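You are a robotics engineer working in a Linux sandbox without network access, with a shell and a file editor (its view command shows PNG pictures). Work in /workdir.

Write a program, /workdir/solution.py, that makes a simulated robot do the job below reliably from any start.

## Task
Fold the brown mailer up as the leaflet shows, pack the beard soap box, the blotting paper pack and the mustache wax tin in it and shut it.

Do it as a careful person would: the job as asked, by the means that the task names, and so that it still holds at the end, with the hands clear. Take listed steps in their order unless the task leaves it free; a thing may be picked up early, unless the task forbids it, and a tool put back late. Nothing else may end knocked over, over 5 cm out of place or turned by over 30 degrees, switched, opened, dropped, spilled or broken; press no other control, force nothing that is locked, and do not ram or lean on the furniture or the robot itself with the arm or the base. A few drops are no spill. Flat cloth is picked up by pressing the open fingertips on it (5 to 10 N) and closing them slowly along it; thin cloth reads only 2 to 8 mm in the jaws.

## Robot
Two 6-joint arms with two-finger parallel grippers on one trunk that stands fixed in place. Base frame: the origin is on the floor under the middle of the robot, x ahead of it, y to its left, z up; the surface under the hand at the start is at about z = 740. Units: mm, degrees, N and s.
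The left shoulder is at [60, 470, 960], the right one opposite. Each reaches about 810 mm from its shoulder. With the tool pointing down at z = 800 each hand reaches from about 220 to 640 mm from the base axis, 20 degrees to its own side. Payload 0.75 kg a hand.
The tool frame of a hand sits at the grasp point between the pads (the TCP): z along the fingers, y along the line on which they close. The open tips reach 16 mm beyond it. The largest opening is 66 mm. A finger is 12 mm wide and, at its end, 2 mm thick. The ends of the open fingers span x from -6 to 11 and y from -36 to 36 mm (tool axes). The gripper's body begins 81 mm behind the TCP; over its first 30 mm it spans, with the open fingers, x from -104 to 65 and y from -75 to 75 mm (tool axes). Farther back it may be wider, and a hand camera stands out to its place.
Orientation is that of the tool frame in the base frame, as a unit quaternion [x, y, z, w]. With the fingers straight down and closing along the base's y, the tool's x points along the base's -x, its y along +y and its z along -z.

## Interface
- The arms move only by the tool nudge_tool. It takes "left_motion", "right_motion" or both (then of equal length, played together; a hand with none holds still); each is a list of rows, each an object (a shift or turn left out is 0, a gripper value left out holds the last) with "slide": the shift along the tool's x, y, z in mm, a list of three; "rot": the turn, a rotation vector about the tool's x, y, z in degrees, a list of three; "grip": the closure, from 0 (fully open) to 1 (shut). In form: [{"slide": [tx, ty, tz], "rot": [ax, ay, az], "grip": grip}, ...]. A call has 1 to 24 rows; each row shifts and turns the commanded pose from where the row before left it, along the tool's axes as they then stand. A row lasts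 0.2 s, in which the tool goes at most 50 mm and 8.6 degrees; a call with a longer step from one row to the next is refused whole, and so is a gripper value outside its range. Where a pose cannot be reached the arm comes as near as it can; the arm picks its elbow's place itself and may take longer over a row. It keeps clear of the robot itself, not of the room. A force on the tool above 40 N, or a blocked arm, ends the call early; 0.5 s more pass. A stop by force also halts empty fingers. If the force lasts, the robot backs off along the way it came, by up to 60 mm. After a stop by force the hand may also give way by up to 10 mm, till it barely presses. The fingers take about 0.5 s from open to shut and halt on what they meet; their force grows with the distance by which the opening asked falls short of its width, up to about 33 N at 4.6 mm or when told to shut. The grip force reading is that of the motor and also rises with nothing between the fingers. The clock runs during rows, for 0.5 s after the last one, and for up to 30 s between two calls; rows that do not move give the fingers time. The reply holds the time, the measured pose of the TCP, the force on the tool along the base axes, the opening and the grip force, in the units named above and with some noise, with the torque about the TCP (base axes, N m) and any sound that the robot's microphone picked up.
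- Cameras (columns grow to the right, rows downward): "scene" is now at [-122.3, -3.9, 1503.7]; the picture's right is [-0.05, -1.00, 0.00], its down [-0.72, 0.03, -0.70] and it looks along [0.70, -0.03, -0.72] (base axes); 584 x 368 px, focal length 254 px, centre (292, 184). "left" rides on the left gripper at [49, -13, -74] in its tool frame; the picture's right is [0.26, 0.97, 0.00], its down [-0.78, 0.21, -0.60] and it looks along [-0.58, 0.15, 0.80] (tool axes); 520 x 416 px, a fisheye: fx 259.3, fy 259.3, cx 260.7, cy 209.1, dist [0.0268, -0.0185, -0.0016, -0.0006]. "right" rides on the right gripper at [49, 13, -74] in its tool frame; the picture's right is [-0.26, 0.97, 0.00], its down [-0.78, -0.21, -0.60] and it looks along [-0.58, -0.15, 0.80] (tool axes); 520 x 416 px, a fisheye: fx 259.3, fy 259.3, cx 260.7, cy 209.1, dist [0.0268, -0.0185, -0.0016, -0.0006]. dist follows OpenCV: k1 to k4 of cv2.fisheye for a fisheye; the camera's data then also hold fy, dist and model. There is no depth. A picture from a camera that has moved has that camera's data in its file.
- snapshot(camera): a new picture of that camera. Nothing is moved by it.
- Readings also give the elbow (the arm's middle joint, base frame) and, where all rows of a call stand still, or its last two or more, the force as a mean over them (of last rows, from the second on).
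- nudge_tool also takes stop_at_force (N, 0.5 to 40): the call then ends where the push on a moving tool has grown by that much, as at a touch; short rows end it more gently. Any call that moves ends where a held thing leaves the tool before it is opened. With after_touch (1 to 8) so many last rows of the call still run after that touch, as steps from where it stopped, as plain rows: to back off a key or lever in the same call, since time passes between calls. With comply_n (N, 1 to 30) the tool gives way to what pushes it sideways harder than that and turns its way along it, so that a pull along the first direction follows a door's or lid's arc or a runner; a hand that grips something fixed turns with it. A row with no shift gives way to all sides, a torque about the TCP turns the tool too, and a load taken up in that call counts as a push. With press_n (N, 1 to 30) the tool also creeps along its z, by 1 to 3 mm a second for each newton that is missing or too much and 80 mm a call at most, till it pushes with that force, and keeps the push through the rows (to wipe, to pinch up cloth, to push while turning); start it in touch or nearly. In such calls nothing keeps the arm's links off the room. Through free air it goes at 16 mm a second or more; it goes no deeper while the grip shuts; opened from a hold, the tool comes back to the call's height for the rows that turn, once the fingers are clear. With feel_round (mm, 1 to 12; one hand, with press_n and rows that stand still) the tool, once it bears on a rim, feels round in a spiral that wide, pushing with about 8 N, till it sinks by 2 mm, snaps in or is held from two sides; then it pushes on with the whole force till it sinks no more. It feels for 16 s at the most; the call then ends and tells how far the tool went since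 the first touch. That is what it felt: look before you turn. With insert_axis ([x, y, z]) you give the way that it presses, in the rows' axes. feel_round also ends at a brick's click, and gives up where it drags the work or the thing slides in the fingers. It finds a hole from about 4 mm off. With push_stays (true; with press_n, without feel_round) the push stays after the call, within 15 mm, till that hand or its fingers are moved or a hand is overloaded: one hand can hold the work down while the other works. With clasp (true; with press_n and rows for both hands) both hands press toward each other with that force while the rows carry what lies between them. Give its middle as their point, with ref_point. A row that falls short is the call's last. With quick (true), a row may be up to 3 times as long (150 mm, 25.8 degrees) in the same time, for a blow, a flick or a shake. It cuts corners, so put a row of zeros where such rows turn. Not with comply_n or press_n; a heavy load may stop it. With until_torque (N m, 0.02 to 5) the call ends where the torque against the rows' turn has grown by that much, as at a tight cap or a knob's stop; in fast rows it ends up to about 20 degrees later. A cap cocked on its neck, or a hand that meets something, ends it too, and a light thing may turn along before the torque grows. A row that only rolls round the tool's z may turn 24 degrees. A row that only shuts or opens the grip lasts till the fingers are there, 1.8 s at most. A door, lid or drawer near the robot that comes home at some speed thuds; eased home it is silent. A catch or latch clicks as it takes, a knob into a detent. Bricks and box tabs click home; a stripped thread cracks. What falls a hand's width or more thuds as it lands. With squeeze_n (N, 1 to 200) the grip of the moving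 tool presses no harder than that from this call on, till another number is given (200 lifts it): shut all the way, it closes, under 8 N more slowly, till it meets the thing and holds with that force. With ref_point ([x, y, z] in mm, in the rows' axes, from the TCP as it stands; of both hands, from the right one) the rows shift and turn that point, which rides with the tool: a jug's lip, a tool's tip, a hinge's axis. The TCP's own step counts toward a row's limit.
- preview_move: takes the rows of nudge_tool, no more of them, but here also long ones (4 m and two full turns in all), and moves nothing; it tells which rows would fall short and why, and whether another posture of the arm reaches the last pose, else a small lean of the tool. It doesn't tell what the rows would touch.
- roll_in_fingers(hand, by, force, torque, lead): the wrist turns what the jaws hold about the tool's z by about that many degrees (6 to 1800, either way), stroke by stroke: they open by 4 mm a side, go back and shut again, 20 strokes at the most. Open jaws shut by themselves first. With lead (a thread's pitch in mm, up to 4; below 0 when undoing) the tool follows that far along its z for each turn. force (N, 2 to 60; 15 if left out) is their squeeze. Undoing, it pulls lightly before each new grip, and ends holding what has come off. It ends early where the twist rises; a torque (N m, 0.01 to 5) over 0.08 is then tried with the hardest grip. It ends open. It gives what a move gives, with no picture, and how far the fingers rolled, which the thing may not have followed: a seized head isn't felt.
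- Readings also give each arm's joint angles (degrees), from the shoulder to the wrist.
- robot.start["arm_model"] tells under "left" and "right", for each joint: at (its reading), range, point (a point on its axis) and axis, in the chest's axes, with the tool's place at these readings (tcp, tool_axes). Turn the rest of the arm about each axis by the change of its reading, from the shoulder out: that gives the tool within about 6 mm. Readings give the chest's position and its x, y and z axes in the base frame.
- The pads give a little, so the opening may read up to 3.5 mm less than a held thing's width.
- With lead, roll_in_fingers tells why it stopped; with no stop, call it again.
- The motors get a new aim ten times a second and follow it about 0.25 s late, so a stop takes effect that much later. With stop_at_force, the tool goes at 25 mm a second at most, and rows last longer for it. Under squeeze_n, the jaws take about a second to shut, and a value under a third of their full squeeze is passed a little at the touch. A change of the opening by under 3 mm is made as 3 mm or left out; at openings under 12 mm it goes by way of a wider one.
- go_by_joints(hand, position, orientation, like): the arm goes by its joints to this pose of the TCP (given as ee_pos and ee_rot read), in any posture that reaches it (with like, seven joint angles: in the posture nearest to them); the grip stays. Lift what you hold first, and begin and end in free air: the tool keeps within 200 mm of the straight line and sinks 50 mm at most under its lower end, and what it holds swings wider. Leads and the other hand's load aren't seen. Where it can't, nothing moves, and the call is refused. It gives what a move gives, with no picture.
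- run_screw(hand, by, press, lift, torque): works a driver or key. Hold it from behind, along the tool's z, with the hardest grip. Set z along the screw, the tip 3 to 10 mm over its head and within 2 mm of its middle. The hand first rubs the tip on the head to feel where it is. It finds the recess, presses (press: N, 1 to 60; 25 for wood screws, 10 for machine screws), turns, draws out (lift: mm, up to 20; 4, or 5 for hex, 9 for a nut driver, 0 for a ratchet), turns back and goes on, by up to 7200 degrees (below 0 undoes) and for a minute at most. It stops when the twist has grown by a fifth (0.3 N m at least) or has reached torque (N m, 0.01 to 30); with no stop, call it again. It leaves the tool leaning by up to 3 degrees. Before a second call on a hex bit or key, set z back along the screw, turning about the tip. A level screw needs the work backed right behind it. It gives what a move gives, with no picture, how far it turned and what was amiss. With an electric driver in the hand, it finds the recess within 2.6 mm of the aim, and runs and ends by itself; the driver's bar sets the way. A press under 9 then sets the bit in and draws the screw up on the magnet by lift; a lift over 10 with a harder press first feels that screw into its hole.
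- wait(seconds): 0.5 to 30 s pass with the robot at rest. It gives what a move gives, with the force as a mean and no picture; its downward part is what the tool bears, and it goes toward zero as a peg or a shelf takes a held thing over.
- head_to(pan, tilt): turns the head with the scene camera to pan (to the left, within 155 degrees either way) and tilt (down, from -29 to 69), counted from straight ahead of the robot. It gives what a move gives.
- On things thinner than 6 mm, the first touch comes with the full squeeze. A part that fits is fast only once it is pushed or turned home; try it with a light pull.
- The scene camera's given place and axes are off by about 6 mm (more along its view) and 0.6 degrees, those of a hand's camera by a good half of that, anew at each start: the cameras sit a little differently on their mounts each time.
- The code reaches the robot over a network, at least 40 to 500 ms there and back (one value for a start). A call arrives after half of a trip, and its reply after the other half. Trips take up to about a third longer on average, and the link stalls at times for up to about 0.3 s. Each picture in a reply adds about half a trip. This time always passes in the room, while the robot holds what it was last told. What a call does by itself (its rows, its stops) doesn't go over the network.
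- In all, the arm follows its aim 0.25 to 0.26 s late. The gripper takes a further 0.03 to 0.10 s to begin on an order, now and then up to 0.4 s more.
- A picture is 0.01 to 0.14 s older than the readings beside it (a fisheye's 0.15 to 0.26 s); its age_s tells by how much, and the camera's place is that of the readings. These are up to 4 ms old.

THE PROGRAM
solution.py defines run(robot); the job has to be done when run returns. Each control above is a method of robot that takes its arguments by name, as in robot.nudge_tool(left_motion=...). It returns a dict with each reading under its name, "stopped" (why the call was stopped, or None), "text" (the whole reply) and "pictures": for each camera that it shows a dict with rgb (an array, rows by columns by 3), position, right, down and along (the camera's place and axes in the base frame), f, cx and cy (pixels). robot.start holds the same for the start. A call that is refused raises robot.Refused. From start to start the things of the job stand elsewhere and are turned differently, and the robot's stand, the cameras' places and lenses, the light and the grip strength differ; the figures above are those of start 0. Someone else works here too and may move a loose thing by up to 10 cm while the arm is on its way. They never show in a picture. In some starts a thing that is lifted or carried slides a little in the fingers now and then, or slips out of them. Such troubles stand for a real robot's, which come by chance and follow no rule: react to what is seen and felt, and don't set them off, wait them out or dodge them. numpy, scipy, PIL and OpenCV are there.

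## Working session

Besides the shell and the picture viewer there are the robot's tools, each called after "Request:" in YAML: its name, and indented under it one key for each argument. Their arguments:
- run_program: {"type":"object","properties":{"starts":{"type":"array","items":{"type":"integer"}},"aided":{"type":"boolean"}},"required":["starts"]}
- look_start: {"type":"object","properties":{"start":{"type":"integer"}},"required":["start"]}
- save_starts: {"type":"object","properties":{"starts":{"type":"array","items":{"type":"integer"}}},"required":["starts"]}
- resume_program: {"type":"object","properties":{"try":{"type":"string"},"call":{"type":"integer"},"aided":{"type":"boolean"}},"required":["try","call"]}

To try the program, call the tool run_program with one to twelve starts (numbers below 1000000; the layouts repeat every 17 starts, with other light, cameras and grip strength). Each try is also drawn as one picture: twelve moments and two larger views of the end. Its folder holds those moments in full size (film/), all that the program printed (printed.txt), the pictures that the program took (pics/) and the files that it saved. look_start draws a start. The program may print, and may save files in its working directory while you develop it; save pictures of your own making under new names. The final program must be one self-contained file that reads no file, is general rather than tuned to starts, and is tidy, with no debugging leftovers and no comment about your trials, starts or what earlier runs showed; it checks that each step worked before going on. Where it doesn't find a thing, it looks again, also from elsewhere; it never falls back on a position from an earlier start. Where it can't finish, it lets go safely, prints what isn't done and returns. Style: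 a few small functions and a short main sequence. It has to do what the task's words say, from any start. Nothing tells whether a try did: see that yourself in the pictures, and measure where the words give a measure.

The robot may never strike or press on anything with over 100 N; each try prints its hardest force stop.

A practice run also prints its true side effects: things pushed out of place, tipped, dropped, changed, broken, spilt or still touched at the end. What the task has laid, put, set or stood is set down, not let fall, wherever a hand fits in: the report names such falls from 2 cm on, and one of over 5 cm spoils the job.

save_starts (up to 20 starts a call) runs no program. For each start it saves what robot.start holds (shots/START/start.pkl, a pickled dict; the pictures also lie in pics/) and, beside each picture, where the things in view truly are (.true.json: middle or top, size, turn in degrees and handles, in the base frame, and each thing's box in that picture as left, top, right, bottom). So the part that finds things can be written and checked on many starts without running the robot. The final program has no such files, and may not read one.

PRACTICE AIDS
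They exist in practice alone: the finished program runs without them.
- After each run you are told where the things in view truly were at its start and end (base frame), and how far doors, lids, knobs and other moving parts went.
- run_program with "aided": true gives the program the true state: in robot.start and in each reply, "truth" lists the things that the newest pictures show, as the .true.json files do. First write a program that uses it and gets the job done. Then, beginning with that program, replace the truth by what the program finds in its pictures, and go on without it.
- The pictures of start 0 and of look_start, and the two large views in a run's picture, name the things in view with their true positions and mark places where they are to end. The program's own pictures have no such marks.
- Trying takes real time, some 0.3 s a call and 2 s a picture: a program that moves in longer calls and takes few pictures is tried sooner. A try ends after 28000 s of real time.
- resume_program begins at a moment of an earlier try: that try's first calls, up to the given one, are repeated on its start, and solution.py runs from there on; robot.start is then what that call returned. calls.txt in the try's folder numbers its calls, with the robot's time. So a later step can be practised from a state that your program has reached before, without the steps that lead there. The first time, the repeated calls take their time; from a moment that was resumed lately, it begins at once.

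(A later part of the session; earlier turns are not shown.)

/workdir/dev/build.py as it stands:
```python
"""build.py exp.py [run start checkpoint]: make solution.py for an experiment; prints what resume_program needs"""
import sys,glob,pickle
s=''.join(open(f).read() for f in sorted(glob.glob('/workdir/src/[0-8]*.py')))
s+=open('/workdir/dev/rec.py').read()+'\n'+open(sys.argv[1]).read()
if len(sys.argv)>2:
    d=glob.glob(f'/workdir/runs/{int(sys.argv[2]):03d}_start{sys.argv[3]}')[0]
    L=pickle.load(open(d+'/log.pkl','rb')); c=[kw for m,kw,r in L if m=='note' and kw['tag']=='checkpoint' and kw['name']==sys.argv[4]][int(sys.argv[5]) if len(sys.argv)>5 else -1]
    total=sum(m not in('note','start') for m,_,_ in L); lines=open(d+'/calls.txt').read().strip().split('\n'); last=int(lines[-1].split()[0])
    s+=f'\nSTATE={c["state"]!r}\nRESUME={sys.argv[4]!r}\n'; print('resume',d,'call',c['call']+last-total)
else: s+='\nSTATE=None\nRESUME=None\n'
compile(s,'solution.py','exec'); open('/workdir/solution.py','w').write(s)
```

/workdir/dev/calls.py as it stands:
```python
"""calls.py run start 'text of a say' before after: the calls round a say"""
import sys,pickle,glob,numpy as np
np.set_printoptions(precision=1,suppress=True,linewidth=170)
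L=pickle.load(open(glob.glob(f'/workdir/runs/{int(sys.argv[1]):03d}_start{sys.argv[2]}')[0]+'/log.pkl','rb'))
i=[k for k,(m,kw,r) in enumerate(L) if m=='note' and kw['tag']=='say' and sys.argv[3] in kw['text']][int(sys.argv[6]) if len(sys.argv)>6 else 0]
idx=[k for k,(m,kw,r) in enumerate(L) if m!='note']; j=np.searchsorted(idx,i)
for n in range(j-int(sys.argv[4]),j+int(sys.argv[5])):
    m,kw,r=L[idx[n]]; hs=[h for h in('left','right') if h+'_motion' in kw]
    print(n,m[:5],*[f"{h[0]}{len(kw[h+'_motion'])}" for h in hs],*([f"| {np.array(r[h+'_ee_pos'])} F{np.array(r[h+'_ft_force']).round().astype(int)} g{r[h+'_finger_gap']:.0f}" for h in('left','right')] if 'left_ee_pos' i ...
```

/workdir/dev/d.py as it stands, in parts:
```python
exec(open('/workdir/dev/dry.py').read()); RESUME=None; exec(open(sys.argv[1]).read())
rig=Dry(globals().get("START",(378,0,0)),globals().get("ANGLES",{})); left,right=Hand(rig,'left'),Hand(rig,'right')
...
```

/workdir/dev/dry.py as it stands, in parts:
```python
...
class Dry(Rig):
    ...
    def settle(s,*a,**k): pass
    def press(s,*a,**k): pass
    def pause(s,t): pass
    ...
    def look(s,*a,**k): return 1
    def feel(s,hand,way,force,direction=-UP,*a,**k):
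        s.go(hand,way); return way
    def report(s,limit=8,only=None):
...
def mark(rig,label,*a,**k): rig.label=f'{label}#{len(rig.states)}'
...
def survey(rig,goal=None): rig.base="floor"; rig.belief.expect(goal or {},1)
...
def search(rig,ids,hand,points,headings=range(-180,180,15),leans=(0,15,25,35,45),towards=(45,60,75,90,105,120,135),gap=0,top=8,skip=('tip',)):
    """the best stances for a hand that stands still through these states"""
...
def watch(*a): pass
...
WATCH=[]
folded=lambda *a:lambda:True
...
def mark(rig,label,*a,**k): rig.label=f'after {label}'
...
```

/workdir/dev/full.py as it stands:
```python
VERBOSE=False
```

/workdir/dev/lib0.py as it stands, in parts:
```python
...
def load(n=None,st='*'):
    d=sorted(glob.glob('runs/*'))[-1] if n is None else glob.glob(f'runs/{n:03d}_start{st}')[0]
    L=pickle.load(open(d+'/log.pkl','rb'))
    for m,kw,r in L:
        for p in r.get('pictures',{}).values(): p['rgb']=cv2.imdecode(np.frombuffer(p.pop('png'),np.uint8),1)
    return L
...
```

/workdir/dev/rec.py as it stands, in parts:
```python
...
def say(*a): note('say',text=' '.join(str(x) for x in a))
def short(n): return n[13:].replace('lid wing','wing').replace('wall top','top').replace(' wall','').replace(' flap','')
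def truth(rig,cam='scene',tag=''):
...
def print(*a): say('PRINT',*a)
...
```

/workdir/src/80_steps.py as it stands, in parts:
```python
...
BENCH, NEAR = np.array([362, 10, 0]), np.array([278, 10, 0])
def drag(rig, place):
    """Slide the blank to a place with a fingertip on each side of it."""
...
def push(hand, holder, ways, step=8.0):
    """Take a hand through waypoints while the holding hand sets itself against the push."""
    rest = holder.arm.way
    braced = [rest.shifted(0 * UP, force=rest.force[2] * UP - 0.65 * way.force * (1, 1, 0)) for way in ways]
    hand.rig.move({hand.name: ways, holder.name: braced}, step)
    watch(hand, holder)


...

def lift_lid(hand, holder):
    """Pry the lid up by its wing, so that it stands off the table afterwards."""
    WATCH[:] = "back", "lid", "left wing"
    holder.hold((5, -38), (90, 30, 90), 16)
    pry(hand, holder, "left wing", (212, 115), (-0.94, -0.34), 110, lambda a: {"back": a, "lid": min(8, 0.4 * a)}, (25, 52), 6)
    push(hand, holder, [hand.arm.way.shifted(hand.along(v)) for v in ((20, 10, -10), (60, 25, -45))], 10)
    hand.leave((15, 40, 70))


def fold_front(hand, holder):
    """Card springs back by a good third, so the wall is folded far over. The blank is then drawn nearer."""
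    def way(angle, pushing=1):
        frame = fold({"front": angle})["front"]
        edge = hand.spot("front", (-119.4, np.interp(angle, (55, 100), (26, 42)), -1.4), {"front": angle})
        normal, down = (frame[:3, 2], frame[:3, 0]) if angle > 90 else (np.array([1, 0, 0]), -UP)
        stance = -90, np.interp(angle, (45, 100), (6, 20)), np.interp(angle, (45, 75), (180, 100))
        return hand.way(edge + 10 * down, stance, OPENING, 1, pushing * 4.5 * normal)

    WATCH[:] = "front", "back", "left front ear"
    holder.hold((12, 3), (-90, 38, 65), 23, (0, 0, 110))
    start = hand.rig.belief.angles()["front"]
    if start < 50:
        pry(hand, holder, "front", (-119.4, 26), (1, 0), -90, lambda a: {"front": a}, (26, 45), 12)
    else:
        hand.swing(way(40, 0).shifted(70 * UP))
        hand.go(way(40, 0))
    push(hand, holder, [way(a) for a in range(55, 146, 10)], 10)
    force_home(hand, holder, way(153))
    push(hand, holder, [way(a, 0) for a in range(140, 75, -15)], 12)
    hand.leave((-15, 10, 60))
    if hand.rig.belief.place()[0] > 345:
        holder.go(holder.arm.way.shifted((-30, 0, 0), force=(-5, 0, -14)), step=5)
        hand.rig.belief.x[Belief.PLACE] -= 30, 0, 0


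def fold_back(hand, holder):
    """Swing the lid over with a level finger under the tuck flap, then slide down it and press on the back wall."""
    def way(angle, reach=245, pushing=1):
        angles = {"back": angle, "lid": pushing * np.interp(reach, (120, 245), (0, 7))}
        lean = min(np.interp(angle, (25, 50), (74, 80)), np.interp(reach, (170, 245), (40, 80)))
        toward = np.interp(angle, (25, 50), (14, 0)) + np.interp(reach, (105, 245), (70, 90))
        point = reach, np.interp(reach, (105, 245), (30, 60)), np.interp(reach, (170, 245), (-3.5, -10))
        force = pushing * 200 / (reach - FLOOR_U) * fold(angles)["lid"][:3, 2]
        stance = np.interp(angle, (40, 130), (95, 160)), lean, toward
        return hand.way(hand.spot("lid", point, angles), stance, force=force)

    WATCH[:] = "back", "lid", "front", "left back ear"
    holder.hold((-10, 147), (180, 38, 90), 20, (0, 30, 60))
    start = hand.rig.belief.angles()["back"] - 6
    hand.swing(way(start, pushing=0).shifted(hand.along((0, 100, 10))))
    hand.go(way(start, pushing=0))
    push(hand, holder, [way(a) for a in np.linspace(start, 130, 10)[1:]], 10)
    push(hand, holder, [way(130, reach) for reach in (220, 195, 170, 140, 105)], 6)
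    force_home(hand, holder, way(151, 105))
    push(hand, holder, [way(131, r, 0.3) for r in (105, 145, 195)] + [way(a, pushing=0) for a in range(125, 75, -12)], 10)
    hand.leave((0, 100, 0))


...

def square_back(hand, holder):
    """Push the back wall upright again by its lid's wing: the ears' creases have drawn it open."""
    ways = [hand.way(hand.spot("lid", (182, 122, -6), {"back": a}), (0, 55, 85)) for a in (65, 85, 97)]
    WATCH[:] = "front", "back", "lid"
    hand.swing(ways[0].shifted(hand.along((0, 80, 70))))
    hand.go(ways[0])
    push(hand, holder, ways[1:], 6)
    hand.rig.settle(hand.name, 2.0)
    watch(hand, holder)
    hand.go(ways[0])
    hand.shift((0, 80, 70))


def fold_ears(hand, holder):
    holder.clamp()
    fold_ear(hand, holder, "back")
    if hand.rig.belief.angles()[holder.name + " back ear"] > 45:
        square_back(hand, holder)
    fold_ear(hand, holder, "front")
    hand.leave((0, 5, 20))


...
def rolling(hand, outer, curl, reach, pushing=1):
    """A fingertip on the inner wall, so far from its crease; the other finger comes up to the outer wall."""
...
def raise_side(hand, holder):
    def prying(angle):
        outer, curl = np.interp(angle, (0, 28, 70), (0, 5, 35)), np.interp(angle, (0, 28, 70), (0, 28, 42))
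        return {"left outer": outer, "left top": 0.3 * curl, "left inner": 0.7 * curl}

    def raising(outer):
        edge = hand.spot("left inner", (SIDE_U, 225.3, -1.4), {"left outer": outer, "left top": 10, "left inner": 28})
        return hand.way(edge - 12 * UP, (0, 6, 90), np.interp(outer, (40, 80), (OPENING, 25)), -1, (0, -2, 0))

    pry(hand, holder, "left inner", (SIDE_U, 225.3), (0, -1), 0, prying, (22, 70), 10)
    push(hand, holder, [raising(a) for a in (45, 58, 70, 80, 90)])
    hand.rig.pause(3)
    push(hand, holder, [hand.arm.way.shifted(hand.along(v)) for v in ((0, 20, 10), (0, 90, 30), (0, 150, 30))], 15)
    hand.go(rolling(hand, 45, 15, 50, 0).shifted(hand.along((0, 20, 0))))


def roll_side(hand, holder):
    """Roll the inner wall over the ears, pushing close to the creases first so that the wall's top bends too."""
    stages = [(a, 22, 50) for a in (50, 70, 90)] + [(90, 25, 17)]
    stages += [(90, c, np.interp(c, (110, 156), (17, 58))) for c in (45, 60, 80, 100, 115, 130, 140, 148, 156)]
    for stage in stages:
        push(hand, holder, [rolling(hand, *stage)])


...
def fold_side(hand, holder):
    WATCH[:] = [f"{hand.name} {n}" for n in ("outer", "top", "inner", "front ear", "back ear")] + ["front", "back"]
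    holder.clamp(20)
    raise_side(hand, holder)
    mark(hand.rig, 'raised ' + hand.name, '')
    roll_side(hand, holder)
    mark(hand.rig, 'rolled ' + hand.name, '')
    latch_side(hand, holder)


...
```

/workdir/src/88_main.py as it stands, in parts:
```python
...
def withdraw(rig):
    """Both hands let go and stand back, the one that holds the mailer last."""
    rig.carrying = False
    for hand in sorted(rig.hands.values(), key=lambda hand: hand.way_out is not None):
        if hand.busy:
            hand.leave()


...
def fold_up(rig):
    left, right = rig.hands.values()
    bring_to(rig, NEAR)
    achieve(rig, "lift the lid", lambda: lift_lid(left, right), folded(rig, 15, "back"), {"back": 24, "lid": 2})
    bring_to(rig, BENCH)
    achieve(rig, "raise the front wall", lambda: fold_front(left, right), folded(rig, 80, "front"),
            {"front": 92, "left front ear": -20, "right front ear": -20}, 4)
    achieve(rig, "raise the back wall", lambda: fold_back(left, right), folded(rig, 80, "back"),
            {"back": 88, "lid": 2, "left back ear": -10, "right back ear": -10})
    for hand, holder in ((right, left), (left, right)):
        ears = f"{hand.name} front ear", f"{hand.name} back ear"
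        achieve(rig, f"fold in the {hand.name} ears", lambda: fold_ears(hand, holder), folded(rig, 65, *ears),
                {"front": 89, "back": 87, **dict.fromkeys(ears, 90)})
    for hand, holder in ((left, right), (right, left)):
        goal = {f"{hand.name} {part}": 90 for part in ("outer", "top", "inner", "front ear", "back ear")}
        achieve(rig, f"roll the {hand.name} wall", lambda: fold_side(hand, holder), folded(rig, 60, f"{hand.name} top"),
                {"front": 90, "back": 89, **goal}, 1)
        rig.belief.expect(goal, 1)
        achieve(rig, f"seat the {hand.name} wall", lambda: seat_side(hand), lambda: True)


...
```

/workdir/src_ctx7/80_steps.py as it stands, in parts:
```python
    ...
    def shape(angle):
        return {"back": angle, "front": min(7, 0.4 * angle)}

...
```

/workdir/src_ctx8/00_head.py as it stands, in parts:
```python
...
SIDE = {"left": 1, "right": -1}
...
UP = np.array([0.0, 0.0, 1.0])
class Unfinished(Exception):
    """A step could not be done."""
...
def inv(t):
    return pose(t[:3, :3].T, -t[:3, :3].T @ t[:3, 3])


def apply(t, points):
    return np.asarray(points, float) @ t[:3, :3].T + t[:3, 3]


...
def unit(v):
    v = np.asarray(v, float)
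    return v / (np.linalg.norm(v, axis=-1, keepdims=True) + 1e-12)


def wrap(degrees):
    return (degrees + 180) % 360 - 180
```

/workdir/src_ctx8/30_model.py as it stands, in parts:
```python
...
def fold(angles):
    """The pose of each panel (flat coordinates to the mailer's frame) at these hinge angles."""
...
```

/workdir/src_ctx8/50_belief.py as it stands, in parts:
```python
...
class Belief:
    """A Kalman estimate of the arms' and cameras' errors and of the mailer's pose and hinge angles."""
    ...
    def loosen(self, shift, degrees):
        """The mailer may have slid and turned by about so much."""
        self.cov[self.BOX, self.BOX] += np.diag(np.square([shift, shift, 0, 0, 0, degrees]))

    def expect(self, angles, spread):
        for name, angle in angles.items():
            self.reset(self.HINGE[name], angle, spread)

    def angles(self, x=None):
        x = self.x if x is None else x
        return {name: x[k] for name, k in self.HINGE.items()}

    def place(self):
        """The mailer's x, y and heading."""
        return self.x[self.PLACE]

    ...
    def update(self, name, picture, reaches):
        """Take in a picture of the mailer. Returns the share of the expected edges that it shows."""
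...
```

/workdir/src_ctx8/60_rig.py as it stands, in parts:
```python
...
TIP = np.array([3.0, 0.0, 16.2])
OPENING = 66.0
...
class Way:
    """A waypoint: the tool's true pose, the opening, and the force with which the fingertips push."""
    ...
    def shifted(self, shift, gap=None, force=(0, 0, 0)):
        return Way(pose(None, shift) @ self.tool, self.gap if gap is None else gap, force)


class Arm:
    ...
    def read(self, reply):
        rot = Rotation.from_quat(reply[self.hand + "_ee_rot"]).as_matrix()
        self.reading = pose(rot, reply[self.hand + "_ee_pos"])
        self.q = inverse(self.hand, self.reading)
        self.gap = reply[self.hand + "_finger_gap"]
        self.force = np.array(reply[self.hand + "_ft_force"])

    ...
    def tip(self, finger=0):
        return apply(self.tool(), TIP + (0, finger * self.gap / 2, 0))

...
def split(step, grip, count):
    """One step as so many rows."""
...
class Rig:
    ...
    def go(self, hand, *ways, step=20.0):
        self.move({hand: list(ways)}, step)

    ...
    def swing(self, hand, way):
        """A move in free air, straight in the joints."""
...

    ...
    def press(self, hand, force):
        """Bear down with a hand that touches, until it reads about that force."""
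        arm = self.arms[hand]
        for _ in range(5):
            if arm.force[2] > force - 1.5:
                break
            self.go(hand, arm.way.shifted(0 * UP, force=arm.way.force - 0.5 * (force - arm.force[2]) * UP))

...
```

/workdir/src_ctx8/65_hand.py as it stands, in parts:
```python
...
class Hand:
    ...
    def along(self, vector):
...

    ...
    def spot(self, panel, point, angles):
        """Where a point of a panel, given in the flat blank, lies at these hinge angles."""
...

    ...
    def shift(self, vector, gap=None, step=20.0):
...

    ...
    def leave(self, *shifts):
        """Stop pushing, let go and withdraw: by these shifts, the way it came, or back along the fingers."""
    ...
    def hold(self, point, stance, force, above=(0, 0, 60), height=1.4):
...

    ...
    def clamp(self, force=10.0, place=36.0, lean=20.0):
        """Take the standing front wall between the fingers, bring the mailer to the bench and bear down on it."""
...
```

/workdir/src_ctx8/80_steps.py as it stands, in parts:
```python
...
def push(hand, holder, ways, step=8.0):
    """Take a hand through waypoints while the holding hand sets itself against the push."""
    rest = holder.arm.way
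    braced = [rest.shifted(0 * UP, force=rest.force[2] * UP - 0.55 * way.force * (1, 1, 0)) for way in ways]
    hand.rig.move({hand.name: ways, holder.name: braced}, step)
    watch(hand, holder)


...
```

```bash
cd /workdir; python3 - <<'E'
s=open('dev/calls.py').read()
s=s.replace(",r.get('heard',''))",",r.get('heard',''),*[f\"box {t['centre']} {t['yaw']+90} t{t['tilt']}\" for t in r.get('truth') or [] if t['name']=='brown mailer'],*[f\"{t['name'][13:]} {t['now']}\" for t in r.get('truth') or [] if t['name'][13:] in os.environ.get('W','').split(',')])").replace("import sys,","import os,sys,").replace("[:60]","[:30]")
open('dev/calls.py','w').write(s)
E
export W="front wall"; python3 dev/calls.py 49 15 'PRINT raise the front' 4 1;  python3 dev/calls.py 49 19 'PRINT raise the front' 3 1; python3 dev/calls.py 49 27 'PRINT raise the front' 3 1; python3 dev/calls.py 49 17 'shares 0.42' 16 0; python3 - <<'E'
import pickle
L=pickle.load(open('/workdir/runs/049_start19/log.pkl','rb'))
print([r['text'] for m,kw,r in L if r.get('stopped')][0][:900])
E
```

```text
290 nudge l1 | [267.4  42.2 758.3] F[-1  2  7] g66 | [375.4  -5.8 755.1] F[ 0  0 22] g0   box [362.0, 9.0, 741.0] 0.0 t0 front wall 0.1
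291 nudge l4 | [273.   39.5 758.7] F[-4  3  4] g66 | [375.4  -5.8 755.1] F[ 0  0 22] g0   box [362.0, 9.0, 741.0] 0.0 t0 front wall 0.1
292 nudge l4 r4 | [274.1  39.  759.1] F[-17   4   5] g66 | [375.3  -6.  755.2] F[11  2 19] g0   box [362.0, 9.0, 741.0] 0.0 t0 front wall 0.1
293 nudge l8 r8 | [277.4  39.9 760.8] F[1 0 1] g66 | [375.1  -5.4 756.6] F[0 0 0] g0 stopped in row 3 (right hand):  box [367.0, 10.0, 742.0] -1.0 t0 front wall 1.2
294 nudge l1 | [275.1  39.1 760.9] F[0 0 0] g66 | [375.1  -5.5 756.5] F[0 0 1] g0   box [367.0, 10.0, 742.0] -1.0 t0 front wall 1.2
306 nudge l1 | [273.3  28.5 764.2] F[-3  3  3] g66 | [388.9  -3.5 755.9] F[-1 -2 23] g0   box [371.0, 8.0, 741.0] 0.0 t0 front wall 8.5
307 nudge l4 | [279.7  31.3 764.4] F[-3  4  1] g66 | [388.9  -3.4 755.9] F[-1 -2 23] g0   box [371.0, 9.0, 741.0] 0.0 t0 front wall 8.5
308 nudge l4 r4 | [282.2  31.1 765. ] F[0 1 0] g66 | [388.2  -3.9 757.5] F[-1  0  1] g0 stopped in row 4 (right hand):  box [374.0, 10.0, 742.0] 0.0 t0 front wall 8.4
309 nudge l1 | [281.9  31.  765. ] F[ 0 -1  1] g66 | [388.2  -3.9 757.5] F[-1 -1  0] g0   box [374.0, 10.0, 742.0] 0.0 t0 front wall 8.4
278 nudge l4 | [268.8  22.4 761.8] F[-4  2  4] g66 | [384.9  -4.2 759.1] F[-2  0 20] g0   box [367.0, 8.0, 741.0] 0.0 t0 front wall 0.1
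279 nudge l4 r4 | [269.   22.9 761.8] F[-18   6   8] g66 | [384.9  -4.2 759. ] F[ 9  2 20] g0   box [367.0, 8.0, 741.0] 0.0 t0 front wall 0.1
280 nudge l8 r8 | [272.3  22.8 763.6] F[ 1 -1  0] g66 | [383.7  -4.3 760.6] F[-1 -1  0] g0 stopped in row 2 (right hand):  box [371.0, 9.0, 741.0] -1.0 t0 front wall 1.0
281 nudge l1 | [271.7  22.6 763.3] F[ 1 -1  0] g66 | [383.7  -4.3 760.5] F[-1  0  1] g0   box [371.0, 9.0, 741.0] -1.0 t0 front wall 1.0
269 nudge l1 r1 | [382.8  51.2 780. ] F[-6  4 12] g66 | [374.7  -6.5 752.6] F[ 0  1 22] g0   box [364.0, 5.0, 741.0] 0.0 t0 front wall 155.2
270 wait | [383.6  51.5 777.8] F[-5  4  9] g66 | [374.7  -6.5 752.6] F[ 1 -1 22] g0   box [364.0, 4.0, 741.0] 0.0 t0 front wall 158.2
271 nudge l10 r10 | [323.3  43.7 808.6] F[-2  3  1] g66 | [374.6  -6.5 752.5] F[-1 -2 26] g0   box [364.0, 5.0, 741.0] 0.0 t0 front wall 93.3
272 nudge l1 | [323.5  43.7 808.7] F[-1  2  1] g66 | [374.6  -6.4 752.5] F[ 0 -1 27] g0   box [364.0, 5.0, 741.0] 0.0 t0 front wall 93.3
273 nudge l4 | [309.9  53.9 868.3] F[ 1 -2 -2] g66 | [374.6  -6.4 752.5] F[ 0 -1 27] g0   box [364.0, 5.0, 741.0] 0.0 t0 front wall 93.3
274 nudge l16 | [343.7 145.7 928.7] F[ 2 -2 -1] g66 | [374.6  -6.4 752.6] F[-1 -2 25] g0   box [364.0, 5.0, 741.0] 0.0 t0 front wall 93.3
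275 nudge l16 | [345.  226.5 984.6] F[ 2 -2  0] g66 | [374.6  -6.4 752.6] F[ 0 -1 25] g0   box [364.0, 5.0, 741.0] 0.0 t0 front wall 93.3
276 nudge r7 | [344.9 226.7 984.8] F[ 3 -2  0] g66 | [349.2 -15.2 753.4] F[7 3 8] g0   box [341.0, -2.0, 741.0] -1.0 t0 front wall 92.9
277 nudge r5 | [344.7 226.9 984.7] F[ 3 -2  0] g66 | [339.7  -7.4 754.9] F[0 0 0] g0   box [337.0, 1.0, 743.0] -1.0 t1 front wall 92.9
278 nudge r3 | [344.5 226.9 984.7] F[ 2 -2  0] g66 | [338.3  -9.1 757.5] F[ 2  1 -2] g0   box [337.0, 1.0, 746.0] -1.0 t4 front wall 92.9
279 nudge r4 | [344.4 226.7 984.9] F[ 2 -1  0] g66 | [343.2  -8.8 871.5] F[ 0  0 -2] g0   box [340.0, 1.0, 760.0] -1.0 t18 front wall 92.9
280 nudge r14 | [344.1 226.9 985. ] F[ 2 -1  0] g66 | [ 360.6 -111.4  940.2] F[ 4  2 -1] g66   box [340.0, 1.0, 760.0] -1.0 t18 front wall 92.9
281 nudge r13 | [343.9 227.  985.1] F[ 1 -1  0] g66 | [ 343.4 -212.3  981.6] F[ 2  0 -1] g66   box [340.0, 1.0, 760.0] -1.0 t18 front wall 92.9
282 snaps   box [340.0, 1.0, 760.0] -1.0 t18 front wall 92.9
283 snaps   box [340.0, 1.0, 760.0] -1.0 t18 front wall 92.9
284 snaps   box [340.0, 1.0, 760.0] -1.0 t18 front wall 92.9
time: 444.6
left_ee_pos: [282.2, 31.1, 765.0]
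left_ee_rot: [0.712, -0.7, 0.05, -0.019]
left_ft_force: [0.0, 0.9, -0.5]
left_torque: [-0.04, -0.04, -0.03]
left_finger_gap: 65.8
left_grip_force: 0.1
left_joint angles: [64.8, 40.4, 0.0, 87.9, -5.5, 47.1, 159.3]
left_elbow: [162.0, 252.9, 1150.0]
right_ee_pos: [388.2, -3.9, 757.5]
right_ee_rot: [0.657, 0.682, 0.127, -0.294]
right_ft_force: [-0.6, -0.5, 0.9]
right_torque: [0.0, 0.1, 0.02]
right_finger_gap: 0.0
right_grip_force: 0.0
right_joint angles: [43.3, 52.7, 0.0, 73.7, 48.0, 50.0, 100.3]
right_elbow: [260.1, -281.1, 1094.1]
left joints allow a turn about the tool's z of: [330.0, -10.0]
right joints allow a turn about the tool's z of: [70.0, -270.0]
chest position: [-0.0, 0.0, 960.1]
chest axes: [[1.0, 0.0, 0.0], [0.0, 1.0, 0.0], [0.0, 0.0, 1.0]]
head pan, tilt: [0.1, 55.0]
stops so far: 1, the hardest at 40 N
stopped in row 4 (right han
```

```bash
cd /workdir; W="right inner wall,right outer wall" python3 dev/calls.py 49 15 'PRINT roll the right' 16 1; dev/seg 49 15 'seat the left' 'roll the right'; dev/seg 49 27 'fold in the left' 'roll the left'
```

```text
610 nudge r3 | [308.3  52.4 791.1] F[ 1 -3 21] g2 | [ 348.2 -195.   760.2] F[1 0 3] g66   box [362.0, 8.0, 742.0] -1.0 t1 right inner wall -0.1 right outer wall 0.4
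611 nudge r1 | [308.3  52.4 791.1] F[ 1 -4 21] g2 | [ 348.1 -195.1  759.7] F[0 1 0] g66   box [362.0, 8.0, 742.0] -1.0 t1 right inner wall -0.1 right outer wall 0.4
612 nudge r1 | [308.3  52.5 791.1] F[ 2 -4 21] g2 | [ 347.8 -194.8  759.7] F[0 1 2] g66   box [362.0, 8.0, 742.0] -1.0 t1 right inner wall -0.1 right outer wall 0.4
613 nudge r1 | [308.3  52.5 791. ] F[ 2 -5 19] g2 | [ 347.8 -195.2  759. ] F[ 0 -1  7] g66   box [362.0, 8.0, 742.0] -1.0 t1 right inner wall -0.1 right outer wall 0.4
614 nudge r4 | [308.3  52.7 791. ] F[ 1 -4 20] g2 | [ 349.9 -194.4  758.9] F[ -8 -10  14] g66   box [361.0, 8.0, 742.0] -1.0 t1 right inner wall -0.1 right outer wall 0.4
615 nudge l3 r3 | [308.5  53.  790.7] F[ 1  7 19] g2 | [ 350.4 -184.1  759.3] F[ -3 -12   6] g66   box [361.0, 8.0, 742.0] -1.0 t1 right inner wall -0.1 right outer wall 0.4
616 nudge l8 r8 | [308.6  53.1 790.7] F[ 1  6 18] g2 | [ 350.6 -174.9  793.7] F[ 0 -7  0] g66   box [361.0, 9.0, 742.0] -1.0 t0 right inner wall 18.3 right outer wall 0.0
617 wait | [308.6  53.1 790.7] F[-1  7 20] g2 | [ 350.9 -173.3  794.8] F[ 2 -6  0] g66   box [361.0, 9.0, 742.0] -1.0 t0 right inner wall 20.7 right outer wall -0.0
618 nudge l8 r8 | [308.5  53.1 790.7] F[ 1 -2 22] g2 | [ 348.9 -196.3  765.8] F[1 0 2] g66   box [361.0, 9.0, 742.0] -1.0 t0 right inner wall 7.3 right outer wall 0.0
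619 nudge r1 | [308.5  53.2 790.7] F[ 1 -2 22] g2 | [ 349.3 -194.6  765.1] F[-2 -2  0] g66   box [361.0, 9.0, 742.0] -1.0 t0 right inner wall 7.3 right outer wall 0.0
620 nudge r3 | [308.5  53.2 790.7] F[ 2 -3 22] g2 | [ 349.  -194.5  760.8] F[-2 -2  2] g66   box [361.0, 9.0, 742.0] -1.0 t0 right inner wall 7.3 right outer wall 0.0
621 nudge r1 | [308.4  53.2 790.7] F[ 2 -3 22] g2 | [ 349.2 -194.4  760.6] F[-2 -2  2] g66   box [361.0, 9.0, 742.0] -1.0 t0 right inner wall 7.3 right outer wall 0.0
622 nudge r1 | [308.4  53.2 790.7] F[ 1 -2 22] g2 | [ 349.1 -194.5  759.4] F[-2 -2  1] g66   box [361.0, 9.0, 742.0] -1.0 t0 right inner wall 7.3 right outer wall 0.0
623 nudge r1 | [308.4  53.3 790.7] F[ 1 -3 20] g2 | [ 349.3 -194.3  759.1] F[-3 -3  5] g66   box [361.0, 9.0, 742.0] -1.0 t0 right inner wall 7.3 right outer wall 0.0
624 nudge r4 | [308.5  53.4 790.6] F[ 2 -3 21] g2 | [ 350.7 -193.5  758.6] F[ -7 -12  16] g66   box [361.0, 9.0, 742.0] -1.0 t0 right inner wall 7.3 right outer wall 0.0
625 nudge l3 r3 | [308.2  53.2 790.8] F[-1  0  1] g2 | [ 350.8 -188.3  759.4] F[-1 -1  1] g66 stopped in row 3 (right hand):  box [361.0, 9.0, 742.0] -1.0 t0 right inner wall 7.3 right outer wall 0.0
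626 nudge r1 | [308.3  53.1 790.8] F[-1  0  1] g2 | [ 351.  -188.5  759.5] F[-1 -1  0] g66   box [361.0, 9.0, 742.0] -1.0 t0 right inner wall 7.3 right outer wall 0.0
[80] T seat the left wall
[82] shares 0.83 0.82 err [0.5 0.  0.6]
[83] 0 0 -0 95 89 90 - | want [ -8 192   3] off [ 2.8 -3.8 -0.2] gap 66 F [-3 12  6] [ 1  7 19]
[83] 0 15 18 95 89 90 - | want [ -8 186  36] off [ 2.7 -6.9  1.5] gap 66 F [0 7 0] [ 1  6 18]
[83] 0 3 7 95 89 90 - | want [ -8 198  13] off [ 1.4  3.2 -3.9] gap 66 F [1 0 2] [ 1 -2 22]
[83] PRINT roll the right wall: a move was stopped: stopped in row 3 (right hand): the force on the tool passed its limit at 40 N (the readings are from after the stop); 
[66] T fold in the left ears
[68] shares 0.86 0.71 err [ 1.7 -1.   0.2] right front ear 97(92)
[69] 0 -0 -0 94 90 90 92 | want [ -8 192   3] off [-1.3 -2.9  0.2] gap 66 F [-5 14 14] [ 0 -9 18]
[69] -0 15 19 94 90 91 92 | want [ -8 186  36] off [-1.  -5.8  3.4] gap 66 F [1 8 0] [ 0 -9 20]
[69] 0 -1 6 94 90 91 92 | want [ -8 198  13] off [-6.1  1.6 -4.9] gap 66 F [ 0 -1  0] [ 0  0 20]
[69] 0 -1 6 94 90 91 92 | want [ -8 192   3] off [-2.3 -3.2  0. ] gap 66 F [-3 13 14] [ 0 -6 20]
[69] 28 14 45 94 90 92 92 | want [ -8 131  95] off [-7.3 -7.4 -0.8] gap 66 F [-1  4  2] [ 0 -3 17]
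[69] 88 10 40 94 90 91 - | want [ -8  42 109] off [-6.9 -2.7 -0.7] gap 25 F [-2  3  2] [ 0 -3 18]
[69] 47 1 24 94 - 91 79 | want [ -8 192 139] off [-2.  -1.2 -0.8] gap 25 F [ 3 -2  0] [ 1  1 22]
[69] T raised left
[69] 48 3 28 94 - 91 79 | want [ -8 188  95] off [-3.2 -2.1 -2.2] gap 66 F [-2  2  1] [ 1  0 18]
[69] 66 3 28 94 90 91 79 | want [ -8 149 110] off [-5.2 -1.2 -2.2] gap 66 F [-2  3 -1] [ 0 -1 19]
[69] 85 4 28 94 90 91 79 | want [ -8 108 111] off [-4.5 -1.  -3.2] gap 66 F [-2  2  1] [ 0 -1 18]
[69] 90 6 31 94 90 91 79 | want [ -8 120  80] off [-9.4 -6.1 -2.7] gap 66 F [1 0 2] [-1 -3 20]
[69] 90 12 40 94 91 91 79 | want [ -8 114  77] off [-9.3 -3.7 -3.4] gap 66 F [-1  3  4] [ 0 -4 20]
[69] 90 23 48 94 91 91 79 | want [ -8 109  74] off [-9.6 -2.9 -3.6] gap 66 F [-2  4  5] [ 3 -3 19]
[69] 90 54 48 94 93 91 79 | want [ -8 105  67] off [-9.5 -2.  -5.9] gap 66 F [-4  3  5] [-2 -2 21]
[69] 90 66 52 94 95 91 80 | want [ -8 102  59] off [-8.9 -2.5 -4. ] gap 66 F [-2  2  6] [-1 -4 20]
[69] 90 70 58 94 94 91 80 | want [-8 99 51] off [-9.1 -4.3 -4. ] gap 66 F [-2  1  4] [ 0 -2 20]
[69] 88 69 68 94 90 91 80 | want [-8 91 36] off [-8.3 -4.6 -3.5] gap 66 F [-2  0  2] [ 0 -3 20]
[69] 88 68 78 94 89 91 80 | want [-8 88 26] off [-7.9 -4.1 -2.4] gap 62 F [-1  0  2] [ 0 -3 21]
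[69] 88 67 84 94 89 91 80 | want [-8 86 18] off [-8.2 -4.3 -1.2] gap 56 F [-2  2  1] [-1 -3 20]
[69] 89 66 92 93 89 91 80 | want [-8 86 10] off [-7.7 -5.1 -0.6] gap 51 F [0 1 2] [ 0 -1 20]
[69] T rolled left
[69] 90 67 113 90 90 91 81 | want [-8 86 10] off [-7.5 -1.6 -2. ] gap 9 F [-3  5  2] [ 2 -1 19]
[69] 90 71 109 90 90 91 82 | want [-8 86 10] off [-7.8 -1.8 -3.4] gap 8 F [ 1 -2 29] [ 2 -1 20]
[69] 90 66 107 90 89 91 83 | want [-8 86 10] off [-7.6 -1.5 -2.7] gap 24 F [-3  1  2] [ 0 -3 20]
[69] 90 64 116 90 90 91 83 | want [-8 89 30] off [-10.3  -3.3  -3.1] gap 8 F [ 2 -6  1] [ 0  0 19]
[69] 90 66 114 90 90 91 83 | want [-8 89 30] off [-12.7  -2.3  -4.4] gap 8 F [ 3 -9 25] [ 2  2 17]
[69] 89 62 108 90 89 90 83 | want [-8 89 30] off [-10.9  -0.1  -2.8] gap 24 F [-1 -1 -1] [ 1  0 18]
[69] 90 65 115 90 90 90 83 | want [-8 89 20] off [-8.8 -1.1 -4.9] gap 8 F [ 0 -1  5] [ 2  1 17]
[69] 90 70 110 90 90 90 83 | want [-8 89 20] off [-9.3 -1.4 -6.6] gap 8 F [ 2 -5 29] [ 2  2 18]
[69] 90 64 108 90 90 90 83 | want [-8 89 20] off [-8.1 -0.5 -6.3] gap 24 F [-1 -1  2] [ 0 -1 19]
[69] 90 62 118 90 90 90 83 | want [-8 89 35] off [-5.1 -0.9 -1.9] gap 8 F [ 1 -2  0] [ 1  0 18]
[69] 90 63 117 90 90 90 83 | want [-8 89 35] off [-7.  -1.  -3.6] gap 8 F [ 2 -5 28] [ 2  2 17]
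[69] 89 58 104 90 89 90 83 | want [-8 89 35] off [-3.4 -2.7  0.4] gap 24 F [-1  0 -1] [ 1  1 19]
[72] shares 0.93 0.57 0.79 err [ 1.2 -1.5 -0.2] left wing 6(0) left top 41(26) left inner 71(88) right front ear 97(92)
[72] T roll the left wall
```

```bash
cd /workdir; cat > dev/tr.py <<'E'
"""tr.py run start 'from label' 'to label' hinges...: true hinge angles at each call where they change"""
import sys,pickle,glob,numpy as np
L=pickle.load(open(glob.glob(f'/workdir/runs/{int(sys.argv[1]):03d}_start{sys.argv[2]}')[0]+'/log.pkl','rb'))
short=lambda n:n[13:].replace('lid wing','wing').replace('wall top','top').replace(' wall','').replace(' flap','')
H=sys.argv[5].split(','); on=False; n=-1; cur={}; last=None; out=[]
for m,kw,r in L:
    if m=='note':
        if kw['tag']=='state':
            if on: out.append('|'+kw['label'][:12]+'|')
            if on and kw['label'].startswith(sys.argv[4]): break
            if kw['label'].startswith(sys.argv[3]): on=True
        continue
    n+=1
    for t in r.get('truth') or []:
        if 'now' in t: cur[short(t['name'])]=t['now']
        if t['name']=='brown mailer': cur.update(x=t['centre'][0],y=t['centre'][1],yaw=t['yaw']+90,tilt=t['tilt'])
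    v=np.array([cur.get(h,0) for h in H])
    if on and (last is None or np.abs(v-last).max()>float(sys.argv[6] if len(sys.argv)>6 else 2.5)): last=v; out.append(f'{n}:'+'/'.join(f'{a:.0f}' for a in v))
print(sys.argv[2],' '.join(out))
E
for s in 27 37 19 15; do python3 dev/tr.py 49 $s 'raise the back' 'rolled left' 'back,right back ear,left back ear,left outer' 3.5; echo; done
```

```text
27 389:94/-30/-30/0 407:92/55/-30/0 408:82/154/-30/0 410:82/91/-30/0 |fold in the | 448:83/91/55/0 449:83/91/153/0 451:83/91/90/0 455:92/91/90/0 |fold in the | 509:92/90/90/6 510:92/90/90/28 512:92/90/90/88 514:79/90/90/47 |raised left| 517:79/90/90/66 518:79/90/90/85 519:79/90/90/90 523:80/90/95/90 525:80/90/90/88 |rolled left|

37 392:91/-22/-22/0 408:90/55/-22/0 409:79/151/-22/0 411:79/89/-22/0 |fold in the | 447:87/89/58/0 448:79/89/154/0 450:79/89/91/0 454:92/89/91/0 464:85/89/73/0 |fold in the | 517:85/89/73/16 518:83/89/79/43 520:83/89/90/90 523:83/89/90/49 |raised left| 524:83/89/90/53 525:83/89/90/72 526:83/89/90/90 |rolled left|

19 415:96/-34/-34/0 428:92/54/-34/0 429:84/152/-34/0 431:84/90/-34/0 |fold in the | 470:85/90/55/0 471:84/90/149/0 473:84/90/88/0 477:92/90/88/0 488:89/90/75/0 |fold in the | 536:89/90/75/7 537:86/90/77/30 539:86/90/90/90 542:84/90/90/48 |raised left| 544:84/90/88/67 545:84/90/89/87 547:84/90/91/90 |rolled left|

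15 398:92/-27/-27/0 413:90/56/-27/0 414:81/152/-27/0 416:81/89/-27/0 |fold in the | 454:83/89/58/0 455:82/89/152/0 457:82/89/90/0 461:92/89/90/0 471:89/89/82/0 |fold in the | 515:88/89/82/6 516:88/89/82/30 518:88/89/90/90 521:87/89/90/48 |raised left| 523:87/89/90/67 524:87/89/90/87 525:87/89/90/90 |rolled left|
```

```bash
cd /workdir; python3 - <<'E'
import pickle
short=lambda n:n[13:].replace('lid wing','wing').replace('wall top','top').replace(' wall','').replace(' flap','')
for st,rs in ((27,[(386,392),(404,413),(446,470)]),(15,[(411,418),(452,474)])):
  L=[x for x in pickle.load(open(f'/workdir/runs/049_start{st}/log.pkl','rb')) if x[0]!='note']
  for a,b in rs:
    o=[]
    for n in range(a,b):
        m,kw,r=L[n]; d={short(t['name']):t['now'] for t in r.get('truth') or [] if 'now' in t}
        o.append(f"{n}{m[0]}{max([len(v) for k,v in kw.items() if 'motion' in k]+[0])}:"+'/'.join(f"{d[k]:.0f}" if k in d else '-' for k in('back','lid','right back ear','left back ear')))
    print(st,' '.join(o))
E
```

```text
27 386s0:-/2/-30/-30 387s0:-/2/-30/-30 388s0:-/2/-30/-30 389n16:94/2/-/-30 390n15:94/2/-/-30 391n8:94/2/-/-30
27 404n19:92/1/-30/-30 405n18:92/1/-30/-30 406n9:92/1/-30/- 407n13:92/-/55/- 408n12:82/1/154/- 409w0:82/1/155/- 410n5:82/-/91/- 411n6:82/-/91/- 412n23:82/1/-/-30
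27 446n18:82/1/91/-30 447n9:82/-/91/-30 448n13:83/-/91/55 449n12:83/1/91/153 450w0:83/1/91/154 451n5:83/-/91/90 452n6:83/-/91/90 453n9:83/1/91/90 454n9:83/1/91/90 455n13:92/2/91/90 456n2:92/3/91/90 457n6:92/2/91/90 458n6:92/1/91/90 459n16:92/1/91/- 460n15:92/1/91/- 461n9:92/1/91/- 462n13:92/-/91/90 463n12:92/-/91/90 464w0:92/-/91/90 465n5:92/-/91/90 466n6:92/1/91/- 467n1:92/1/91/- 468n3:92/1/91/- 469n22:92/1/91/90
15 411n18:90/1/-27/-27 412n9:90/1/-27/- 413n13:90/1/56/- 414n12:81/1/152/- 415w0:81/1/153/- 416n5:81/-/89/- 417n6:81/-/89/-
15 452n18:81/1/89/-27 453n9:81/-/89/-27 454n13:83/-/89/58 455n12:82/1/89/152 456w0:82/1/89/154 457n5:82/-/89/90 458n6:82/-/89/90 459n9:82/1/89/90 460n9:82/1/89/90 461n13:92/3/89/90 462n2:92/3/89/90 463n6:92/2/89/90 464n6:92/2/89/90 465n16:92/1/89/- 466n15:92/1/89/- 467n9:92/1/89/- 468n13:92/-/89/90 469n12:92/-/89/90 470w0:92/-/89/90 471n5:89/-/89/82 472n6:89/-/89/- 473n1:89/-/89/-
```

```bash
cd /workdir; cat > dev/ed.py <<'E'
def sub(f,a,b):
    f=f if '/' in f else __import__('glob').glob(f'/workdir/src/{f}*')[0]
    s=open(f).read(); assert s.count(a)==1,(f,s.count(a),a); open(f,'w').write(s.replace(a,b))
def func(f,name,new):
    """replace a top-level function"""
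    import re
    f=__import__('glob').glob(f'/workdir/src/{f}*')[0]; s=open(f).read()
    m=re.search(r'^def '+name+r'\(.*?(?=^\S|\Z)',s[:],re.S|re.M); a=m.start(); m2=re.search(r'^\S',s[s.index('\n',a)+1:],re.M); b=s.index('\n',a)+1+m2.start() if m2 else len(s)
    open(f,'w').write(s[:a]+(new.strip('\n')+'\n\n\n' if new else '')+s[b:])
E
python3 - <<'E'
exec(open('/workdir/dev/ed.py').read())
sub('60','''            if arm.force[2] > force - 1.5:
                break''','''            if abs(arm.force[2] - force) < 2:
                break''')
sub('80','0.65 * way.force','0.55 * way.force')
func('80','pry','''
def pry(hand, holder, panel, edge, inward, heading, shape, strokes):
    """Lift a flat panel with one upright finger against its cut edge; shape(angle) gives the hinge angles.

    The first stroke (angle, force) holds by friction alone and leaves the edge a little up; the second gets under it."""
    rig, edge, inward = hand.rig, np.array([*edge, 0.0]), unit([*inward, 0])
    outward = np.degrees(np.arctan2(-inward[1], -inward[0]))
    finger, outside = np.sign(wrap(heading - outward)), edge - 5 * inward

    def way(point, force=0.0):
        return hand.way(point, (heading, 6, outward), OPENING, finger, force * inward)

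    def stage(angle, depth, force):
        point = hand.spot(panel, edge, shape(angle))
        return way(point + (level - min(depth, point[2] / 2)) * UP - (force == 0) * 6 * inward, force)

    def stroke(top, force, depth):
        for part in (0.1, 2, force):
            start = stage(0, 0, part)
            push(hand, holder, [start.shifted(0 * UP, force=start.force + hand.arm.way.force[2] * UP)], 2)
            rig.press(hand.name, 4)
        push(hand, holder, [stage(a, depth, force if a < 30 else 0.6 * force) for a in np.linspace(0, top, 9)[1:]], 5)
        if np.linalg.norm(hand.arm.tip() - apply(hand.arm.way.tool, TIP)) > 20:
            raise Unfinished("the edge slipped off the finger")
        rig.pause(3)

    def find_table():
        hand.go(way(outside + 9 * UP))
        rig.feel(hand.name, way(outside + 4 * UP), 2.0)
        return hand.tip(finger)[2] + 0.4

    hand.swing(way(outside + 60 * UP))
    hand.go(way(outside + 25 * UP))
    rig.belief.loosen(3, 1)
    rig.look(hand.name)
    level = find_table()
    stroke(*strokes[0], 0)
    push(hand, holder, [stage(t * strokes[0][0], 0, 0) for t in (1, 0.6, 0.3)], 10)
    level = find_table()
    stroke(*strokes[1], 10)
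''')
func('80','lift_lid','''
def lift_lid(hand, holder):
    """Pry the lid up by its wing, so that it stays half way up afterwards."""
    def turned(angle, force):
        box = hand.rig.belief.box()
        return Way(box @ fold({"back": angle})["back"] @ inv(box) @ pried.tool, OPENING, force * pried.force)

    WATCH[:] = "back", "lid", "left wing"
    holder.hold((-15, -33), (90, 30, 90), 16)
    pry(hand, holder, "left wing", (212, 115), (-0.94, -0.34), 110,
        lambda a: {"back": a, "lid": min(8, 0.4 * a)}, ((24, 7), (48, 6)))
    pried = hand.arm.way
    push(hand, holder, [turned(a, 0.7) for a in (8, 16, 24, 32)])
    hand.rig.pause(4)
    push(hand, holder, [turned(a, 0) for a in (24, 12, 0, -10)], 12)
    hand.leave((10, 45, 0), (10, 30, 60))
''')
sub('80','(26, 45), 12)','((26, 9), (45, 9)))')
sub('80','prying, (22, 70), 10)','prying, ((22, 9), (70, 9)))')
sub('80','''    if hand.rig.belief.place()[0] > 345:
        holder.go(holder.arm.way.shifted((-30, 0, 0), force=(-5, 0, -14)), step=5)
        hand.rig.belief.x[Belief.PLACE] -= 30, 0, 0
''','')
sub('80',' The blank is then drawn nearer.','')
func('80','square_back','')
sub('80','''    if hand.rig.belief.angles()[holder.name + " back ear"] > 45:
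        square_back(hand, holder)
''','')
sub('80','''    hand.go(rolling(hand, 45, 15, 50, 0).shifted(hand.along((0, 20, 0))))
''','''

def square_back(hand, holder):
    """Push the back wall upright by the lid's wing. While it leans, its ears stand too high for the side walls."""
    lid = hand.rig.belief.angles()["lid"]
    ways = [hand.way(hand.spot("lid", (182, 122, -6), {"back": a, "lid": lid}), (0, 55, 85)) for a in (65, 80, 91)]
    hand.swing(ways[0].shifted(hand.along((0, 70, 50))))
    hand.go(ways[0])
    push(hand, holder, ways[1:], 6)
    hand.rig.settle(hand.name, 1.5)
    watch(hand, holder)
    hand.go(ways[0])
    hand.shift((0, 70, 50))
''')
sub('80','''    for stage in stages:
        push(hand, holder, [rolling(hand, *stage)])''','''    start = rolling(hand, 45, 15, 50, 0)
    hand.swing(start.shifted(hand.along((0, 40, 50))))
    hand.go(start.shifted(hand.along((0, 30, 0))), start.shifted(hand.along((0, 15, 0))))
    hand.rig.settle(hand.name, 2.0)
    for stage in stages:
        push(hand, holder, [rolling(hand, *stage)])''')
sub('80','''    mark(hand.rig, 'raised ' + hand.name, '')
''','''    mark(hand.rig, 'raised ' + hand.name, '')
    square_back(hand, holder)
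''')
sub('88','folded(rig, 15, "back"), {"back": 24, "lid": 2})','folded(rig, 28, "back"), {"back": 42, "lid": 2})')
E
export OMP_NUM_THREADS=1 OPENBLAS_NUM_THREADS=1; cat > /tmp/f.py <<'E'
exec(open('/workdir/dev/dry.py').read())
rig=Dry(NEAR); L,R=rig.hands.values()
def step(name,f,goal): rig.label=name; f(); withdraw(rig); survey(rig,goal)
step('lift',lambda:lift_lid(L,R),{'back':42,'lid':0})
step('drag',lambda:drag(rig,BENCH),{})
step('front',lambda:fold_front(L,R),{'front':92})
step('back',lambda:fold_back(L,R),{'back':85,'lid':0,**{h+' '+w+' ear':90 for h in SIDE for w in('front','back')}})
R.clamp(20); rig.label='raise'; raise_side(L,R); rig.belief.expect({'left outer':48,'left top':5,'left inner':22},1); rig.label='square'; square_back(L,R); rig.belief.expect({'back':88},1); rig.label='roll'; roll_side(L,R)
rig.report(6); pickle.dump(rig.states,open('/tmp/states.pkl','wb'))
E
python3 /tmp/f.py | dev/df | cut -c1-260
```

```text
lift [0-277] l: reach 554 j2 54 roll -31..31 bend 48..92 twist -78..13 r: reach 458 j2 41 roll 27..36 bend 22..58 twist -75..-47
     r:rail/platform 14@50, l:rail/other+25 -23@169, r:d405/other+25 -25@169, l:f-/other+25 -25@169, l:tip-/other+25 4@166
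drag [278-449] l: reach 376 j2 31 roll 31..83 bend 20..59 twist -78..3 r: reach 388 j2 33 roll 31..80 bend 19..58 twist -75..7
front [450-808] l: reach 482 j2 40 roll -7..31 bend 35..59 twist -78..161 r: reach 518 j2 52 roll 31..49 bend 51..61 twist -75..114
     r:rail/lid 1@518, r:rail/back 4@518, l:rail/platform 12@595, l:eye/other+25 -4@651, r:eye/other+25 -4@651, 
back [809-1164] l: reach 529 j2 57 roll 31..123 bend 41..74 twist -132..-16 r: reach 442 j2 34 roll 15..81 bend 31..58 twist -75..140
raise [1165-1285] l: reach 502 j2 33 roll 4..31 bend 35..63 twist -147..-80 r: reach 442 j2 34 roll 20..20 bend 33..33 twist 131..131
     l:f+/other+25 2@1264, r:eye/other+25 1@1264, 
square [1286-1412] l: reach 459 j2 36 roll 6..73 bend 54..66 twist -139..158 r: reach 442 j2 34 roll 20..20 bend 33..33 twist 131..131
roll [1413-1549] l: reach 474 j2 40 roll 0..62 bend 43..66 twist -155..155 r: reach 442 j2 34 roll 20..20 bend 33..33 twist 131..131
     l:eye/Lwing 2@1549, l:rail/other+25 -0@1548, r:eye/other+25 -3@1548, l:eye/lid 6@1549
```

```bash
cd /workdir; export OMP_NUM_THREADS=1 OPENBLAS_NUM_THREADS=1; sed -i 's/{"back": a, "lid": lid}), (0, 55, 85))/{"back": a, "lid": lid}), (180, 55, 85))/' src/80_steps.py; cat > /tmp/g.py <<'E'
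exec(open('/workdir/dev/dry.py').read())
rig=Dry(NEAR); rig.states=pickle.load(open('/tmp/states.pkl','rb'))
if sys.argv[1]=='a':
    for i in (169,): rig.states[i]['angles']['back']=80
    search(rig,[140,169],'right',[(-10,-33),(0,-10),(0,15),(-10,0)],range(-180,180,30),(25,35,45),(75,90,105),top=8)
else:
    rig.belief.x[Belief.PLACE]=BENCH
    for i in (595,630,651,660): rig.states[i]['angles']['back']=46
    search(rig,[595,630,651,660],'right',[(12,3),(12,-5),(20,0)],range(-180,180,20),(30,38,45),(60,70,80,90),top=8)
E
python3 /tmp/g.py a > /tmp/ga & python3 /tmp/g.py b > /tmp/gb; wait; cat /tmp/ga; echo; cat /tmp/gb
```

```text
8.1 12 (-10, 0) (30, 25, 75) eye/lid@169
5.3 9 (-10, 0) (30, 35, 75) wrist/right wing@169
4.8 7 (-10, -33) (30, 25, 90) wrist/other+25@169
4.1 6 (-10, -33) (-60, 25, 90) d405/platform@140
3.9 6 (0, -10) (30, 25, 90) eye/lid@169
2.6 4 (-10, 0) (30, 25, 90) 
2.5 4 (-10, 0) (60, 25, 90) d405/other+25@169
2.4 7 (-10, -33) (-90, 25, 90) rail/lid@169

1.1 18 (20, 0) (-100, 38, 80) d405/right back ear@595
1.0 12 (12, 3) (100, 30, 90) rail/other+25@595
1.0 9 (20, 0) (-120, 38, 90) f-/front@651
0.9 27 (20, 0) (140, 30, 70) rail/other+25@595
0.8 19 (20, 0) (80, 45, 80) rail/lid@595
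0.8 7 (20, 0) (-40, 30, 70) rail/other+25@595
0.7 27 (12, -5) (-120, 30, 70) d405/right wing@595
0.7 25 (12, 3) (-100, 30, 60) rail/lid@595
```

```bash
cd /workdir; export OMP_NUM_THREADS=1 OPENBLAS_NUM_THREADS=1; python3 - <<'E'
exec(open('/workdir/dev/ed.py').read())
sub('80','holder.hold((-15, -33), (90, 30, 90), 16)','holder.hold((-10, -5), (30, 25, 78), 18)')
sub('80','for a in (8, 16, 24, 32)]','for a in (8, 16, 24, 30)]')
sub('80','for a in (24, 12, 0, -10)]','for a in (22, 10, -2, -14)]')
sub('88','folded(rig, 28, "back"), {"back": 42, "lid": 2})','folded(rig, 25, "back"), {"back": 34, "lid": 2})')
E
sed -i "s/'back':42/'back':35/" /tmp/f.py; python3 /tmp/f.py | dev/df | cut -c1-260
```

```text
lift [0-268] l: reach 569 j2 54 roll -28..31 bend 48..97 twist -78..9 r: reach 459 j2 40 roll 26..32 bend 31..58 twist -115..-75
drag [269-440] l: reach 376 j2 31 roll 31..83 bend 20..59 twist -78..3 r: reach 388 j2 33 roll 31..80 bend 19..58 twist -75..7
front [441-799] l: reach 482 j2 40 roll -7..31 bend 35..59 twist -78..161 r: reach 518 j2 52 roll 31..49 bend 51..61 twist -75..114
     l:rail/platform 12@586, l:eye/other+25 -4@642, r:eye/other+25 -4@642, 
back [800-1158] l: reach 529 j2 58 roll 31..123 bend 41..74 twist -137..-16 r: reach 442 j2 34 roll 15..81 bend 31..58 twist -75..140
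     l:rail/leaflet 13@894, 
raise [1159-1279] l: reach 502 j2 33 roll 4..31 bend 35..63 twist -147..-80 r: reach 442 j2 34 roll 20..20 bend 33..33 twist 131..131
     l:f+/other+25 2@1258, r:eye/other+25 1@1258, 
square [1280-1372] l: reach 465 j2 37 roll 7..73 bend 55..66 twist -140..-21 r: reach 442 j2 34 roll 20..20 bend 33..33 twist 131..131
roll [1373-1459] l: reach 474 j2 40 roll 0..61 bend 43..66 twist -155..-24 r: reach 442 j2 34 roll 20..20 bend 33..33 twist 131..131
     l:eye/Lwing 2@1459, l:rail/other+25 -0@1458, r:eye/other+25 -3@1458, l:eye/lid 6@1459
```

```bash
cd /workdir; sed -i 's/angles()\["back"\] - 6/angles()["back"] - 3/' src/80_steps.py; python3 dev/build.py dev/full.py
```

```text
(no output)
```

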